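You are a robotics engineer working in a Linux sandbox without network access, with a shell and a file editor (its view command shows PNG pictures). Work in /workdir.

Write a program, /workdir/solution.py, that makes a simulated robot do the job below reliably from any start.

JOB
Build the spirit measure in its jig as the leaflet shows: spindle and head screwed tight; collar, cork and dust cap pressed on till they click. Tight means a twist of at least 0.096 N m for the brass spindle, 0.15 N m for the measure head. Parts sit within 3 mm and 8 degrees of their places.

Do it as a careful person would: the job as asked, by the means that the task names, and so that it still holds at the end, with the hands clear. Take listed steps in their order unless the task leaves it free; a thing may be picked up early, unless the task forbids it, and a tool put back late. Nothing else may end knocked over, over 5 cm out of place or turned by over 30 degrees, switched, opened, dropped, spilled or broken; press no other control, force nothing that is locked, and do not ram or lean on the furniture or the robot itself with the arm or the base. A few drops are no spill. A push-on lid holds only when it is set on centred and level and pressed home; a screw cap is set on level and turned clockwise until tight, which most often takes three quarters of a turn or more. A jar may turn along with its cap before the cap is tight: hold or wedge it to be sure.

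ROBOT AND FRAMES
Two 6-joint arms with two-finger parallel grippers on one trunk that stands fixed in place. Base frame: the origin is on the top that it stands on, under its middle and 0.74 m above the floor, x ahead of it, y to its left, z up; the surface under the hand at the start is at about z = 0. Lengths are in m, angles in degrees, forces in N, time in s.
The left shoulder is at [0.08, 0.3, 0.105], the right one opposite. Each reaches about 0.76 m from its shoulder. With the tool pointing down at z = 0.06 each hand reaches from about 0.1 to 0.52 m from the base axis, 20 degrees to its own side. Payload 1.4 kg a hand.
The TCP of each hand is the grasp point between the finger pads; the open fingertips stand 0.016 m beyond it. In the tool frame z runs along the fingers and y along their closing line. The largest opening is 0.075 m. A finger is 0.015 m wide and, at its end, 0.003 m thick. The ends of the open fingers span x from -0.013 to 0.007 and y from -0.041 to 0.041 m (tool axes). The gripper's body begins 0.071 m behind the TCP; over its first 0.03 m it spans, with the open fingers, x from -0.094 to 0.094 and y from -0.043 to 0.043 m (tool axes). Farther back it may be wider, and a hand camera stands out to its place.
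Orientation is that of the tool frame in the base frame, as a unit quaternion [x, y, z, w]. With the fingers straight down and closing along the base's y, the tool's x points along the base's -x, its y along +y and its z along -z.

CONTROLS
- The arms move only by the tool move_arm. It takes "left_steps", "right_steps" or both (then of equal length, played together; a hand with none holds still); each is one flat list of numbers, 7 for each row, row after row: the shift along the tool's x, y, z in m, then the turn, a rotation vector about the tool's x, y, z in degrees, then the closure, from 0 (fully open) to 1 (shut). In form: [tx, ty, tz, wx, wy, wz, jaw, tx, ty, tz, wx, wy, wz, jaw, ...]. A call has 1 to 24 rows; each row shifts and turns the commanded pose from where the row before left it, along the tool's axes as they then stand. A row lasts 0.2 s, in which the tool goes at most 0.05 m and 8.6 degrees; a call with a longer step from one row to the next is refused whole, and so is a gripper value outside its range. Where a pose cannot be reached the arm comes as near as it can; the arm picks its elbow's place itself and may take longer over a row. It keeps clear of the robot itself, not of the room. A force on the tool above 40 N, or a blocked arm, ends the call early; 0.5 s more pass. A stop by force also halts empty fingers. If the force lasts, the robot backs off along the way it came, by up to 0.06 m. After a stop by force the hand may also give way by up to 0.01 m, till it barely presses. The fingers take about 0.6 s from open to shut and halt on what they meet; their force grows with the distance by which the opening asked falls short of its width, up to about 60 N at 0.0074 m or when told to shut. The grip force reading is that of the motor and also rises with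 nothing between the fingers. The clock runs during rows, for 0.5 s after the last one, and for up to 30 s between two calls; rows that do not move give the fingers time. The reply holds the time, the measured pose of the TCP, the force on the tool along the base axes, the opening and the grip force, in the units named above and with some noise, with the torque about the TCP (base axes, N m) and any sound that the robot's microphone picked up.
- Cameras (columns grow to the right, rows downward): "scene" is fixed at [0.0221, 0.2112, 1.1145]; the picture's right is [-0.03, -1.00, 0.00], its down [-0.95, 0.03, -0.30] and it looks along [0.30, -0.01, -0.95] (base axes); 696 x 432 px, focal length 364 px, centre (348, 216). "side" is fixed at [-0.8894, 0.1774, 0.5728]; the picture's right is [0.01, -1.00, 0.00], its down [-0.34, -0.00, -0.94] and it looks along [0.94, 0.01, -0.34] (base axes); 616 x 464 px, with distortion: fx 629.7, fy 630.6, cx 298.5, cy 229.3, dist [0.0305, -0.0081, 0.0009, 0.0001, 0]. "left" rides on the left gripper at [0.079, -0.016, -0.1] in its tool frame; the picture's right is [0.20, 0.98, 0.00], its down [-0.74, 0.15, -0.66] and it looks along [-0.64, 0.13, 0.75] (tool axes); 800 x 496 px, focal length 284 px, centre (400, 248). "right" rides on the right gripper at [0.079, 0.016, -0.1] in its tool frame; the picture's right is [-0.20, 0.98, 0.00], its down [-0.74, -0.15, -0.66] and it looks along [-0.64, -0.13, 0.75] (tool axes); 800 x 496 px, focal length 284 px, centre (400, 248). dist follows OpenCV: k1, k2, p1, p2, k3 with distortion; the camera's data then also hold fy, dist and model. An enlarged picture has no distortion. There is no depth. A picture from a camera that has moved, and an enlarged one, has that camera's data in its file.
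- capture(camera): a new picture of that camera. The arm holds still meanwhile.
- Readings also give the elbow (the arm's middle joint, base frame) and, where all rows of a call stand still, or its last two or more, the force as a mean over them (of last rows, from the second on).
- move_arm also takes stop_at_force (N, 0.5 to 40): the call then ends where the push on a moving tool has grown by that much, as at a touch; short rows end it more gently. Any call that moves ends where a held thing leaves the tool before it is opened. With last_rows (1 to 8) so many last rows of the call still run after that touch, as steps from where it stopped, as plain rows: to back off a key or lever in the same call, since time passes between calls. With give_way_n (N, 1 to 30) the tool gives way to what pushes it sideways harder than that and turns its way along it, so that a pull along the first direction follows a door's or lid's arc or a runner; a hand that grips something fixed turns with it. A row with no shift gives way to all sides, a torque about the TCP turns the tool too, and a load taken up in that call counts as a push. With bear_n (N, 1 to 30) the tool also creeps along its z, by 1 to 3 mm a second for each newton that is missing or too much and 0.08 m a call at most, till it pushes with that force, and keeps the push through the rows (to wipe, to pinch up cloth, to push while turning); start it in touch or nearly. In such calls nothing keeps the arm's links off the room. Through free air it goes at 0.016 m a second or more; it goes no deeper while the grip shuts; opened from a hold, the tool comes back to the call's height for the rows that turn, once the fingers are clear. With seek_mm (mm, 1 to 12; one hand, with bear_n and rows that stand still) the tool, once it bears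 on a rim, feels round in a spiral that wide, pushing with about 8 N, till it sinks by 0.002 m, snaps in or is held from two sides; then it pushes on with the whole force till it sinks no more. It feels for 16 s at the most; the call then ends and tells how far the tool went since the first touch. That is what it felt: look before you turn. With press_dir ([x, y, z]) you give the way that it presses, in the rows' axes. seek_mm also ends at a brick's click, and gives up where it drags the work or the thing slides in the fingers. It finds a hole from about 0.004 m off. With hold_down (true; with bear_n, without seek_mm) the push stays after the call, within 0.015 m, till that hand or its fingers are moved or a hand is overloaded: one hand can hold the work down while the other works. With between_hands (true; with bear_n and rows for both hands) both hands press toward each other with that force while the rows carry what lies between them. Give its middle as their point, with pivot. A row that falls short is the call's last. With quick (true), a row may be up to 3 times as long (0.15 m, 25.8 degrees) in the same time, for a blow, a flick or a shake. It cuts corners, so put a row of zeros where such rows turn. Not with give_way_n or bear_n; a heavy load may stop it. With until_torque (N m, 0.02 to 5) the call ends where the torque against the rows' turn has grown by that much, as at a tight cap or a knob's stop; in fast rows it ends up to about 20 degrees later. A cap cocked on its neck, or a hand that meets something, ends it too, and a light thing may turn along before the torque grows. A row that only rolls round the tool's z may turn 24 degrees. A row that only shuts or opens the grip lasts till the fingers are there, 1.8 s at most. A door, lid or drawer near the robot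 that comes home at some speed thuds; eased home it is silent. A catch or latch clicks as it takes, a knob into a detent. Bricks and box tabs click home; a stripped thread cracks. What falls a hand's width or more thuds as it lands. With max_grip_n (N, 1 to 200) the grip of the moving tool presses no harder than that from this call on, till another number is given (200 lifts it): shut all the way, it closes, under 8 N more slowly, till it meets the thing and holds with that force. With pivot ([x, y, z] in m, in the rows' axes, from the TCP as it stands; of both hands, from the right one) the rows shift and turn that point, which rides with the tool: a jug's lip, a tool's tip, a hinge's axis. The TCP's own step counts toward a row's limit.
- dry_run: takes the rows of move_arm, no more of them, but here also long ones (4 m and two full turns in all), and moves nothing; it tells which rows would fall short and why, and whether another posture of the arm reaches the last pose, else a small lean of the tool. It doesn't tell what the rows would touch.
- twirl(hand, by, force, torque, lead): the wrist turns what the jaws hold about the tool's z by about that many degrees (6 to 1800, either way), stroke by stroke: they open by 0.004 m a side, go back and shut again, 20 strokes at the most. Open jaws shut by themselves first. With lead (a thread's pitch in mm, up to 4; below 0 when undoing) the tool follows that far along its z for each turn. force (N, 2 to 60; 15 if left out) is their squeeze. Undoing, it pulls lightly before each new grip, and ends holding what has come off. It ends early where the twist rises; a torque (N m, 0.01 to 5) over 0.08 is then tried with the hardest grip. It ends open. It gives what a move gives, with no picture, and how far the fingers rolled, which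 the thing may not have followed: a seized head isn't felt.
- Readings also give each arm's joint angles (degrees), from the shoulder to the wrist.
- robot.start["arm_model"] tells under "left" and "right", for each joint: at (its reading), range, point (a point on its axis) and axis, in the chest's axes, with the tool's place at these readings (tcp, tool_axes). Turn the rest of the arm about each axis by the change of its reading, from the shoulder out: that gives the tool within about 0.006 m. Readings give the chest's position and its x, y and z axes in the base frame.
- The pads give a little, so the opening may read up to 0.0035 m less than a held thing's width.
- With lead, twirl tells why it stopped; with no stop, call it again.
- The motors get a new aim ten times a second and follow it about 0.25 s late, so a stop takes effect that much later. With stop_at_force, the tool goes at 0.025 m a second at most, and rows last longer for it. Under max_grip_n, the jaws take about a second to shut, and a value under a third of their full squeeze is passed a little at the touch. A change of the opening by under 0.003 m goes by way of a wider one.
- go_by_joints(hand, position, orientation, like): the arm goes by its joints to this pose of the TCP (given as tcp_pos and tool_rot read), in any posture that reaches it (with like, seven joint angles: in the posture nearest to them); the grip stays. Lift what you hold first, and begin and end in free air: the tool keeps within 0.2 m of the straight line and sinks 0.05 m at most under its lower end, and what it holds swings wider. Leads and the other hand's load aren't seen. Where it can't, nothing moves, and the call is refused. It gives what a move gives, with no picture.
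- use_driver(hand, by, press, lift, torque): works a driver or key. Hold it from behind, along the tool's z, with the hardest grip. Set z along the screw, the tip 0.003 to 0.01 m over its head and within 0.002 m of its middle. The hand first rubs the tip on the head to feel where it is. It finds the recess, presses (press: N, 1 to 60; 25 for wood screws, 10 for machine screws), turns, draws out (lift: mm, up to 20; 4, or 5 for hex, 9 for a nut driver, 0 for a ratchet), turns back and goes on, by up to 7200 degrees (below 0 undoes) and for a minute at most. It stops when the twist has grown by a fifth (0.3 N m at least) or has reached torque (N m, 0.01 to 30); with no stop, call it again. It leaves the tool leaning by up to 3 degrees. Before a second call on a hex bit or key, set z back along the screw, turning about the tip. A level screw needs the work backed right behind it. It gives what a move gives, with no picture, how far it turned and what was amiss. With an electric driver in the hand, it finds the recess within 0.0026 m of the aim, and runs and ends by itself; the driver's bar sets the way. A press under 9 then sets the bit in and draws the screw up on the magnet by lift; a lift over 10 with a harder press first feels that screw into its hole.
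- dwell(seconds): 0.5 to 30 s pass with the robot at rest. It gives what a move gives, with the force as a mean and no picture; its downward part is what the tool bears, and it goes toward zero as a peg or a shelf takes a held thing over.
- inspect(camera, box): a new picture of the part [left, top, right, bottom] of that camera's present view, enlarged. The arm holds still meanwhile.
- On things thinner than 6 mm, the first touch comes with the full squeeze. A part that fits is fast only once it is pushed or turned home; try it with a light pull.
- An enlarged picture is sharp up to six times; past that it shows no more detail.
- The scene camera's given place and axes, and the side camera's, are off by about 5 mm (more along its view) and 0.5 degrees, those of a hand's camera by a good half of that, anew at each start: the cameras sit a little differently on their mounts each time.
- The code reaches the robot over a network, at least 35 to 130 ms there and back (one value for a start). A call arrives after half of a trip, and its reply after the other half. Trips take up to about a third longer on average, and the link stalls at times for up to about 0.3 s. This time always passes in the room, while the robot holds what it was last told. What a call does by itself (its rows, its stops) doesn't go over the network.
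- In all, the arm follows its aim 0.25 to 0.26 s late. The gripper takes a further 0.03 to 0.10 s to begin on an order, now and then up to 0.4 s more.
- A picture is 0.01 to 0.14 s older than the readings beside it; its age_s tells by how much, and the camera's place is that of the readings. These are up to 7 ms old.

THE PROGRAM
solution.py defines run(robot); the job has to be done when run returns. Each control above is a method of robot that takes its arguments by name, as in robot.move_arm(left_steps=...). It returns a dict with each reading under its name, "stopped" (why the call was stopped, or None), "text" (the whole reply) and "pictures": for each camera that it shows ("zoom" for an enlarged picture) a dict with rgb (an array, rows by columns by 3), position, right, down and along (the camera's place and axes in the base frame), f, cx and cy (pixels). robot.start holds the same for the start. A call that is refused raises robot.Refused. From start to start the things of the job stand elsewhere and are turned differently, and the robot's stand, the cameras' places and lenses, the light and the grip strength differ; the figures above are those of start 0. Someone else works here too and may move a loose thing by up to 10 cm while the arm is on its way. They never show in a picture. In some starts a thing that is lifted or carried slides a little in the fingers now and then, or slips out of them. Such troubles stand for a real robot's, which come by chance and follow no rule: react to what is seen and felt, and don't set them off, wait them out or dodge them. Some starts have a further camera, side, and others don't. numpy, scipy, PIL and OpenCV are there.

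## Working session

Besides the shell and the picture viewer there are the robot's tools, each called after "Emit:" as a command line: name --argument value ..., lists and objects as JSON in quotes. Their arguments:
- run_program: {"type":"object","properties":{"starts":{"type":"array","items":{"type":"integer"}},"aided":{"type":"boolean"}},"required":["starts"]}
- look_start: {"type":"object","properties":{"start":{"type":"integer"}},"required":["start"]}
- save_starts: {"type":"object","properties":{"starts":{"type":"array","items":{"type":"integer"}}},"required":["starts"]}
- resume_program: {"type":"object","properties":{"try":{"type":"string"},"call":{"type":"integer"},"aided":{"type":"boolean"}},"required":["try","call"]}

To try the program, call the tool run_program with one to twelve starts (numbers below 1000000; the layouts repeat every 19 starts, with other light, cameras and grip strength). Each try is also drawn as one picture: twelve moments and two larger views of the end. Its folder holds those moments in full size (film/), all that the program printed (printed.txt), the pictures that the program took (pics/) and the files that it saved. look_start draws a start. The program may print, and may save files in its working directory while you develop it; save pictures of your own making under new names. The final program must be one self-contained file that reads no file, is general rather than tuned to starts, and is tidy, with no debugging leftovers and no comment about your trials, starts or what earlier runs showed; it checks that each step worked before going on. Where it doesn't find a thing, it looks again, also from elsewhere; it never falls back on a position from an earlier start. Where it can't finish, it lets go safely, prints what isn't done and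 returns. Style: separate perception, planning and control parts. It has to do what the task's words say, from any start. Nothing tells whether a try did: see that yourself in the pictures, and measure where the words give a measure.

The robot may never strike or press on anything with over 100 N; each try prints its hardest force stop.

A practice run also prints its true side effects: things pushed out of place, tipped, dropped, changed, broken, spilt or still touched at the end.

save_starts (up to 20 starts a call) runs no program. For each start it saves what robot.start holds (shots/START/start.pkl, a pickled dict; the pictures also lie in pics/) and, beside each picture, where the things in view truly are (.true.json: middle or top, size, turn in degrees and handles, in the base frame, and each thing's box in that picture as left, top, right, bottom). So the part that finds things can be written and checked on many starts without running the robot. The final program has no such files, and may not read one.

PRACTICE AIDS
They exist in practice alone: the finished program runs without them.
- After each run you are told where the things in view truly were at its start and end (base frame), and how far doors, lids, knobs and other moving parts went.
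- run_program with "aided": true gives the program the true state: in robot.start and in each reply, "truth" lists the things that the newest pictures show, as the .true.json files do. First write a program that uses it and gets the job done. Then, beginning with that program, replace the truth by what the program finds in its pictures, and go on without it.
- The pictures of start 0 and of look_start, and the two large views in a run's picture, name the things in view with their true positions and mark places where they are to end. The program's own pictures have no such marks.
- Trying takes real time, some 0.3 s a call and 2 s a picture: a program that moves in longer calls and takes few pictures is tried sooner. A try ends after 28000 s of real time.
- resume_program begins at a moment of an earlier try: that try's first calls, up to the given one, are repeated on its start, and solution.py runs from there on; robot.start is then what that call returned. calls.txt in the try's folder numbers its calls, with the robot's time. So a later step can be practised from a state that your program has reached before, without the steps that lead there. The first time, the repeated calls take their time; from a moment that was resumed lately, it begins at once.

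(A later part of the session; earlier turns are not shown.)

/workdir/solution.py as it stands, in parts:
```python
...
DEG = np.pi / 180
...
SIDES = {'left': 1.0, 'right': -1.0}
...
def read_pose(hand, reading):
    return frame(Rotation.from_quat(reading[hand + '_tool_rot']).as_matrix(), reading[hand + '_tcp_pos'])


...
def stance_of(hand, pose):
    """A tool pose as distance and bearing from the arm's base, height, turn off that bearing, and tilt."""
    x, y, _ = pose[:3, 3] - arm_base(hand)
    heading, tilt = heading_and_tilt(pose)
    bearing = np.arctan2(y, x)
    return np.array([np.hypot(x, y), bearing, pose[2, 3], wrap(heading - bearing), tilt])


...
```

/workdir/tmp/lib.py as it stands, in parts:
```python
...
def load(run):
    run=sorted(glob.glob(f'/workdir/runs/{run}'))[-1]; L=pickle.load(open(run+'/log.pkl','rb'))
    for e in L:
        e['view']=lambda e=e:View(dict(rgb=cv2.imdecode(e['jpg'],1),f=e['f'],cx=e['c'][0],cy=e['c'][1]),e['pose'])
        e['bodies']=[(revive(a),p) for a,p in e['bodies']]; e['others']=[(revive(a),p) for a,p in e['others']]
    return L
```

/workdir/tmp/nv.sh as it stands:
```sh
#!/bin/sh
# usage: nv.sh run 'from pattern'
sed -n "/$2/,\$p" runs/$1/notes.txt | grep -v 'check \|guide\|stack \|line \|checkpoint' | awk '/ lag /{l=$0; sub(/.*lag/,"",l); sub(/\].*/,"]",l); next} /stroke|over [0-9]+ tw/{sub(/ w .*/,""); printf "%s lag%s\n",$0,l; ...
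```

```bash
cd /workdir && ls runs | tr '\n' ' ' && grep -h 'seat sight tube\|true sight tube' runs/014*/notes.txt | cut -c1-150 && tmp/nv.sh 014_start12 '===== copper' | cut -c1-150 && ls runs/014_start12 && tail -c 1500 runs/014_start12/printed.txt
```

```text
002_start17 004_start4 005_start23 005_start4 005_start42 006_start4 007_start10 007_start8 008_start4 009_start0 009_start1 009_start14 009_start15 009_start5 009_start7 010_start13 010_start16 010_start9 011_start10 011_start13 011_start5 012_start10 012_start13 012_start4 012_start9 013_start1 013_start10 013_start11 013_start13 013_start2 013_start4 013_start7 013_start9 014_start0 014_start1 014_start12 014_start13 014_start15 014_start3 014_start7 014_start9 015_start0 016_start0 017_start1 018_start19 018_start20 018_start21 018_start22 018_start24 018_start25 018_start26 018_start27 018_start28 018_start29 018_start31 018_start32 [120]   651 seat sight tube 0.61 [-0.06 -0.23 63.27] [-0.91 -0.04]
  651    true sight tube [0.065, 0.099] yaw -100.00 tilt 0 [0.399, 0.166]
 1025    true sight tube [0.064, 0.098] yaw -100.00 tilt 0 [0.399, 0.165]
[120]   596 seat sight tube 0.71 [ 0.2   0.02 64.59] [0.03 0.18]
  596    true sight tube [0.065, 0.099] yaw -10.00 tilt 0 [0.4, -0.166]
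  940    true sight tube [0.064, 0.098] yaw -10.00 tilt 0 [0.399, -0.166]
[102]   517 seat sight tube 0.61 [-0.04  0.35 63.71] [-0.4   0.03]
  517    true sight tube [0.065, 0.099] yaw -92.00 tilt 0 [0.398, -0.167]
  837    true sight tube [0.064, 0.098] yaw -92.00 tilt 0 [0.398, -0.166]
[106]   610 seat sight tube 0.74 [-0.55  0.53 63.86] [-0.71 -0.03]
  610    true sight tube [0.065, 0.099] yaw -155.00 tilt 0 [0.292, -0.061]
  812 ===== copper collar
  812 grasp right 18.00 -12.40
[156]   818 locate copper collar 0.71 [ 2.04  6.15 -1.67] z -1.67
[157]   818 locate copper collar 0.78 [-0.04 -0.15  0.01] z -1.66
  818 reach [  0.77   7.54 -65.79]
[158]   821 locate copper collar 0.75 [-0.4   1.17  0.12] z -1.54
  821 reach [-2.78  1.82 -1.12]
  823 reach [1.34 0.87 0.54]
  825 shut copper collar 37.20 16.70
[159]   827 held copper collar 0.94 [ 2.01 -0.12 20.33] [-0.37 -0.12 -0.15] [-17.01   0.8 ]
  842 dip h 118.30 off [-0.33 -0.03] lean 1.44 w 37.20 [-2.8, -1.7, -0.9]
  842 seen h 118.91 off [-0.27  0.62] lean 1.00 w 37.20 [-2.8, -1.7, -0.9]
  846   call 553 move_arm None ['heard: snap']
  846 lower h 117.18 off [-0.52  0.83] lean 1.27 w 37.20 [-3.9, -1.8, 0.9]
  849 eased h 117.32 off [-0.6   0.73] lean 1.28 w 36.60 [-1.8, -0.5, 0.6]
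[164]   852 seat copper collar 0.90 [  0.35  -0.13 117.5 ] [ 0.27 -0.11]
  852    true copper collar [0.118, 0.13] yaw -162.00 tilt 0 [0.4, -0.166]
  852 ===== tapered cork
  852 grasp right 18.00 51.97
[165]   858 locate tapered cork 0.79 [ 2.72  9.63 -2.27] z -2.27
[166]   858 locate tapered cork 0.85 [-0.43 -0.42  0.41] z -1.86
  858 reach [  7.12   3.53 -63.85]
[167]   861 locate tapered cork 0.73 [-0.67 -0.11  1.05] z -0.81
  861 reach [-1.55  0.19  0.59]
  864 shut tapered cork 21.80 16.30
[168]   866 held tapered cork 0.76 [ 5.49 -0.32 20.76] [-0.13 -0.32 -0.16] [-18.01  -1.08]
  885 dip h 146.84 off [-1.33  1.1 ] lean 2.06 w 21.70 [-2.3, -1.1, -0.6]
  885 seen h 146.79 off [-1.11  1.03] lean 2.14 w 21.70 [-2.3, -1.1, -0.6]
  888 lower h 127.64 off [-0.34  0.56] lean 0.08 w 21.70 [3.2, 1.4, 1.3]
  890 press 4 h 126.80 off [-0.42 -0.03] lean 0.18 w 21.50 [1.6, -0.4, 4.2]
  891   call 586 move_arm None ['heard: snap']
  891 press 8 h 124.75 off [ 0.2 -0.8] lean 0.54 w 21.50 [1.5, 0.9, 10.7]
  892 eased h 125.85 off [ 0.35 -0.04] lean 0.37 w 21.50 [-3.5, -0.8, 0.6]
[173]   895 seat tapered cork 0.85 [ -0.07  -0.73 127.55] [0.4  0.07]
  895    true tapered cork [0.13, 0.158] yaw -58.00 tilt 0 [0.399, -0.166]
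  895 ===== dust cap
  895 grasp right 18.00 25.00
[174]   901 locate dust cap 0.82 [ 1.52  7.09 -0.32] z -0.32
[175]   901 locate dust cap 0.81 [-0.18 -0.08  0.24] z -0.08
  901 reach [  3.84   6.65 -63.35]
[176]   904 locate dust cap 0.70 [-0.18  0.01  0.19] z 0.11
  904 reach [-0.68 -0.76  0.03]
  907 shut dust cap 14.90 18.30
[177]   909 held dust cap 0.94 [ 4.68 -0.11 20.65] [ 0.02 -0.11 -0.12] [-17.85  -0.04]
  922 dip h 160.22 off [-1.15  0.82] lean 1.47 w 14.90 [-6.3, -2.9, -2.4]
  922 seen h 160.80 off [-0.58  1.16] lean 1.07 w 14.90 [-6.3, -2.9, -2.4]
  925 lower h 157.53 off [ 1.07 -0.51] lean 0.22 w 14.90 [0.0, -0.4, -0.9]
  927 press 4 h 156.90 off [ 1.33 -0.81] lean 0.05 w 14.80 [2.3, 1.1, 5.0]
  928 press 8 h 155.64 off [ 1.41 -1.49] lean 0.22 w 14.80 [2.6, 1.7, 11.9]
  929   call 615 move_arm None ['heard: snap']
  929 press 12 h 154.20 off [ 1.78 -2.31] lean 0.58 w 14.80 [-1.7, -0.5, 15.2]
  930 eased h 155.70 off [ 1.42 -1.48] lean 0.19 w 14.80 [-1.8, -0.6, 1.5]
[182]   933 seat dust cap 0.93 [  0.28  -0.18 156.23] [0.12 0.11]
  933    true dust cap [0.158, 0.172] yaw -82.00 tilt 0 [0.399, -0.166]
  940    true push bar [0.02, 0.069] yaw 135.00 tilt 0 [0.399, -0.166]
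  940    true return spring [0.034, 0.052] yaw -149.00 tilt 0 [0.399, -0.166]
  940    true chrome housing [0.052, 0.073] yaw 93.00 tilt 0 [0.399, -0.166]
  940    true brass spindle [0.06, 0.113] yaw -57.00 tilt 0 [0.399, -0.166]
  940    true red seal [0.06, 0.065] yaw -61.00 tilt 0 [0.399, -0.166]
  940    true sight tube [0.064, 0.098] yaw -10.00 tilt 0 [0.399, -0.166]
  940    true green seal [0.098, 0.103] yaw -73.00 tilt 0 [0.399, -0.166]
  940    true measure head [0.105, 0.167] yaw -54.00 tilt 0 [0.399, -0.166]
  940    true copper collar [0.118, 0.13] yaw -162.00 tilt 0 [0.399, -0.166]
  940    true tapered cork [0.13, 0.158] yaw -58.00 tilt 0 [0.399, -0.166]
  940    true dust cap [0.158, 0.172] yaw -82.00 tilt 0 [0.399, -0.166]
calls.txt
ck.pkl
data.pkl
film
film.png
log.pkl
notes.txt
pics
printed.txt
solution.py
```

```bash
cd /workdir && ls shots/0 shots/0/pics start0/pics && python -c "
import json
d=json.load(open('shots/0/pics/000_scene.true.json'))
print(type(d), len(d))
for t in (d if isinstance(d,list) else d.get('things',d)): print(t)
" | cut -c1-330; head -c 1500 runs/014_start12/calls.txt; ls runs/014_start12/film | head -20
```

```text
shots/0:
pics
start.pkl

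shots/0/pics:
000_left.json
000_left.png
000_left.true.json
000_right.json
000_right.png
000_right.true.json
000_scene.json
000_scene.png
000_scene.true.json
000_side.json
000_side.png
000_side.true.json

start0/pics:
000_left.json
000_left.png
000_right.json
000_right.png
000_scene.json
000_scene.png
000_side.json
000_side.png
<class 'dict'> 2
{'name': 'push bar', 'centre': [0.258, 0.138, 0.025], 'size': [0.092, 0.024, 0.049], 'yaw': 127.0, 'tilt': 0, 'foot_top_z': [0.0, 0.049], 'box': [356, 244, 380, 265]}
{'name': 'return spring', 'centre': [0.662, 0.418, 0.009], 'size': [0.019, 0.019, 0.018], 'yaw': -123.0, 'tilt': 0, 'foot_top_z': [0.0, 0.018], 'box': [277, 137, 283, 144]}
{'name': 'chrome housing', 'centre': [0.685, 0.509, 0.011], 'size': [0.048, 0.048, 0.021], 'yaw': -85.0, 'tilt': 0, 'foot_top_z': [0.0, 0.021], 'box': [246, 127, 261, 143]}
{'name': 'red seal', 'centre': [0.6, 0.23, 0.015], 'size': [0.04, 0.04, 0.005], 'yaw': -158.0, 'tilt': 0, 'foot_top_z': [0.012, 0.017], 'box': [329, 149, 341, 160]}
{'name': 'sight tube', 'centre': [0.458, 0.133, 0.017], 'size': [0.04, 0.04, 0.034], 'yaw': -101.0, 'tilt': 0, 'foot_top_z': [0.0, 0.034], 'box': [360, 185, 373, 200]}
{'name': 'green seal', 'centre': [0.668, 0.258, 0.015], 'size': [0.04, 0.04, 0.005], 'yaw': -158.0, 'tilt': 0, 'foot_top_z': [0.012, 0.017], 'box': [323, 131, 332, 142]}
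{'name': 'brass spindle', 'centre': [0.488, 0.256, 0.027], 'size': [0.018, 0.018, 0.053], 'yaw': -70.0, 'tilt': 0, 'foot_top_z': [0.0, 0.053]}
{'name': 'measure head', 'centre': [0.355, 0.004, 0.031], 'size': [0.044, 0.044, 0.062], 'yaw': 41.0, 'tilt': 0, 'foot_top_z': [0.0, 0.062], 'box': [402, 216, 416, 229]}
{'name': 'copper collar', 'centre': [0.077, 0.127, 0.006], 'size': [0.038, 0.038, 0.012], 'yaw': -121.0, 'tilt': 0, 'foot_top_z': [0.0, 0.012], 'box': [369, 308, 382, 322]}
{'name': 'tapered cork', 'centre': [0.519, 0.07, 0.014], 'size': [0.024, 0.024, 0.028], 'yaw': 14.0, 'tilt': 0, 'foot_top_z': [0.0, 0.028], 'box': [381, 171, 388, 180]}
{'name': 'dust cap', 'centre': [0.202, -0.006, 0.007], 'size': [0.016, 0.016, 0.014], 'yaw': -87.0, 'tilt': 0, 'foot_top_z': [0.0, 0.014]}
{'name': 'seal rest', 'centre': [0.634, 0.244, 0.006], 'size': [0.15, 0.06, 0.012], 'yaw': -158.0, 'tilt': 0, 'foot_top_z': [0.0, 0.012], 'box': [323, 126, 348, 167]}
{'name': 'leaflet', 'centre': [0.684, 0.025, 0.133], 'size': [0.42, 0.193, 0.265], 'yaw': -138.0, 'tilt': 0, 'foot_top_z': [0.0, 0.265], 'box': [332, 29, 477, 190]}
1 0.1 s capture
2 5.6 s move_arm
3 6.3 s go_by_joints
4 10.6 s move_arm
5 11.4 s go_by_joints
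6 11.4 s capture
7 11.5 s inspect
8 11.6 s inspect
9 11.8 s inspect
10 11.9 s inspect
11 11.9 s inspect
12 12.0 s inspect
13 12.1 s inspect
14 12.2 s inspect
15 12.3 s inspect
16 20.2 s move_arm
17 22.2 s move_arm
18 23.0 s go_by_joints
19 24.0 s move_arm
20 24.0 s inspect
21 25.7 s move_arm
22 25.8 s inspect
23 27.3 s move_arm
24 27.3 s inspect
25 27.7 s inspect
26 31.1 s move_arm
27 31.8 s go_by_joints
28 31.9 s inspect
29 34.2 s move_arm
30 35.0 s go_by_joints
31 35.1 s inspect
32 37.8 s move_arm
33 38.5 s go_by_joints
34 38.6 s inspect
35 40.9 s move_arm
36 41.6 s go_by_joints
37 41.7 s inspect
38 44.4 s move_arm
39 45.1 s go_by_joints
40 45.2 s inspect
41 47.5 s move_arm
42 48.2 s go_by_joints
43 48.3 s inspect
44 51.0 s move_arm
45 51.7 s go_by_joints
46 51.8 s inspect
47 52.3 s capture
48 58.2 s move_arm
49 62.4 s move_arm
50 63.2 s go_by_joints
51 68.2 s move_arm
52 69.0 s go_by_joints
53 70.0 s move_arm
54 70.0 s inspect
55 71.7 s move_arm
56 71.8 s inspect
57 73.3 s move_arm
58 73.3 s inspect
59 73.7 s inspect
60 78.3 s move_arm
61 79.0 s go_by_joints
62 79.1 s inspect
63 82.8 s move_arm
64 83.6 s go_by_joints
65 83.6 s inspect
66 88.0 s move_arm
67 88.8 s go_by_joints
68 88.8 s inspect
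69 92.7 s move_arm
70 93.5 s go_by_joints
71 93.5 s inspect
72 98.8 s move_arm
73 99.6 s go_by_joints
74 99.7 s inspect
75 104.2 s move_arm
76 105.0 s go_by_joints
77 105.0 s inspect
78 108.00_0s.png
01_38s.png
02_116s.png
03_177s.png
04_267s.png
05_477s.png
06_482s.png
07_629s.png
08_776s.png
09_790s.png
10_934s.png
11_941s.png
```

View /workdir/runs/014_start12/film.png

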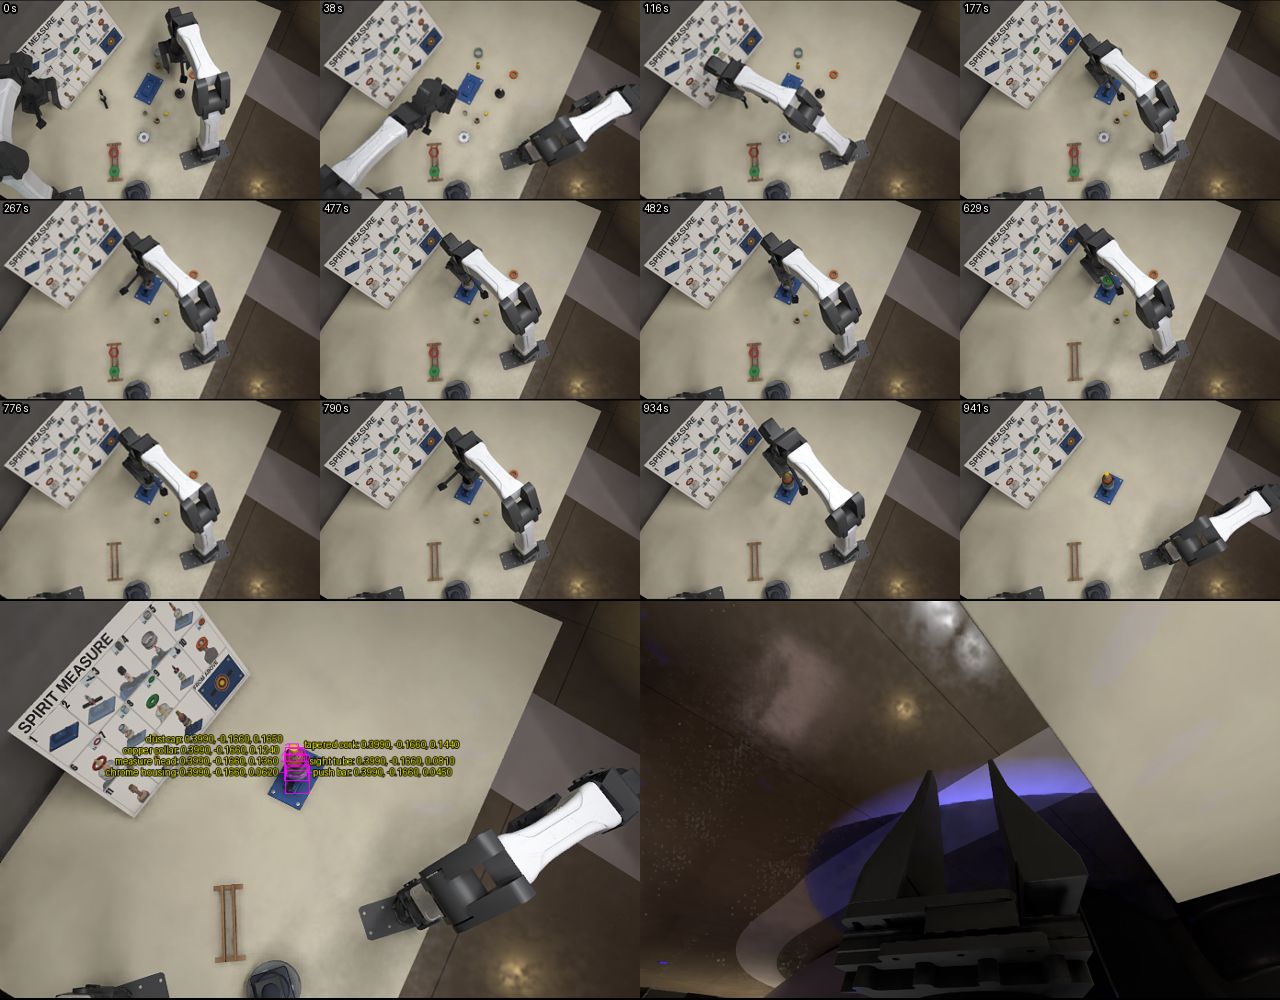

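```bash
cd /workdir && du -sh runs/014_start12/* | tr '\n' ' '; df -h /workdir | tail -1; python - <<'E'
import pickle,numpy as np
exec(open('solution.py').read())
for n in range(0,38,2):
    s=pickle.load(open(f'shots/{n}/start.pkl','rb'))
    print(n,[ (stance_of(h,read_pose(h,s))/[1,DEG,1,DEG,DEG]).round(2).tolist() for h in SIDES], list(s['pictures']))
E
```

```text
16K	runs/014_start12/calls.txt 616K	runs/014_start12/ck.pkl 140K	runs/014_start12/data.pkl 3.0M	runs/014_start12/film 1.4M	runs/014_start12/film.png 54M	runs/014_start12/log.pkl 48K	runs/014_start12/notes.txt 80M	runs/014_start12/pics 0	runs/014_start12/printed.txt 116K	runs/014_start12/solution.py /dev/vda        252G  4.9G   77G   6% /
0 [[0.34, -1.25, 0.12, 1.59, 0.23], [0.34, 1.23, 0.12, -1.58, -0.69]] ['scene', 'right', 'left', 'side']
2 [[0.34, -1.28, 0.11, 1.73, 0.45], [0.34, 1.13, 0.12, -1.7, -0.35]] ['scene', 'right', 'left', 'side']
4 [[0.34, -1.22, 0.12, 1.45, -0.12], [0.34, 1.14, 0.12, 0.23, -0.1]] ['scene', 'right', 'left', 'side']
6 [[0.34, -1.28, 0.12, 1.63, 0.11], [0.34, 1.25, 0.12, -1.37, -0.35]] ['scene', 'right', 'left', 'side']
8 [[0.34, -1.33, 0.12, 1.67, 0.23], [0.34, 1.25, 0.12, -1.83, -0.58]] ['scene', 'right', 'left', 'side']
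10 [[0.34, -1.28, 0.12, 1.51, 0.11], [0.34, 1.2, 0.12, -1.78, -0.58]] ['scene', 'right', 'left', 'side']
12 [[0.34, -13.9, 0.12, 13.32, -0.11], [0.34, 0.98, 0.12, -0.52, -0.34]] ['scene', 'right', 'left', 'side']
14 [[0.34, -1.17, 0.12, 1.74, 0.11], [0.34, 1.15, 0.12, -1.61, -0.35]] ['scene', 'right', 'left', 'side']
16 [[0.36, 68.8, 0.11, -67.54, -0.23], [0.34, 1.37, 0.12, -1.83, -0.58]] ['scene', 'right', 'left', 'side']
18 [[0.34, -1.32, 0.12, 1.67, -0.12], [0.25, 1.61, 0.12, -1.95, 0.11]] ['scene', 'right', 'left', 'side']
20 [[0.34, -13.81, 0.12, 13.24, -0.34], [0.34, 1.32, 0.12, -1.9, -0.46]] ['scene', 'right', 'left', 'side']
22 [[0.34, -1.31, 0.12, 1.54, 0.34], [0.34, 1.17, 0.12, -1.52, -0.58]] ['scene', 'right', 'left', 'side']
24 [[0.34, -1.36, 0.12, 1.93, 0.34], [0.34, 1.4, 0.12, -1.86, -0.0]] ['scene', 'right', 'left', 'side']
26 [[0.25, -1.64, 0.12, 2.09, 0.57], [0.35, -68.73, 0.12, 67.47, -0.24]] ['scene', 'right', 'left', 'side']
28 [[0.24, 41.61, 0.13, -40.58, 0.68], [0.34, 1.47, 0.12, -1.81, -0.0]] ['scene', 'right', 'left', 'side']
30 [[0.34, -1.3, 0.12, 1.65, -0.0], [0.34, 1.14, 0.13, -1.72, -1.27]] ['scene', 'right', 'left', 'side']
32 [[0.34, -1.32, 0.12, 1.66, -0.0], [0.34, 1.23, 0.12, -1.58, -0.58]] ['scene', 'right', 'left', 'side']
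34 [[0.34, -13.84, 0.13, 13.5, 0.12], [0.34, 1.15, 0.12, -1.72, -0.12]] ['scene', 'right', 'left', 'side']
36 [[0.35, 68.8, 0.11, -67.42, -0.35], [0.34, 1.28, 0.12, -1.86, -0.23]] ['scene', 'right', 'left', 'side']
```

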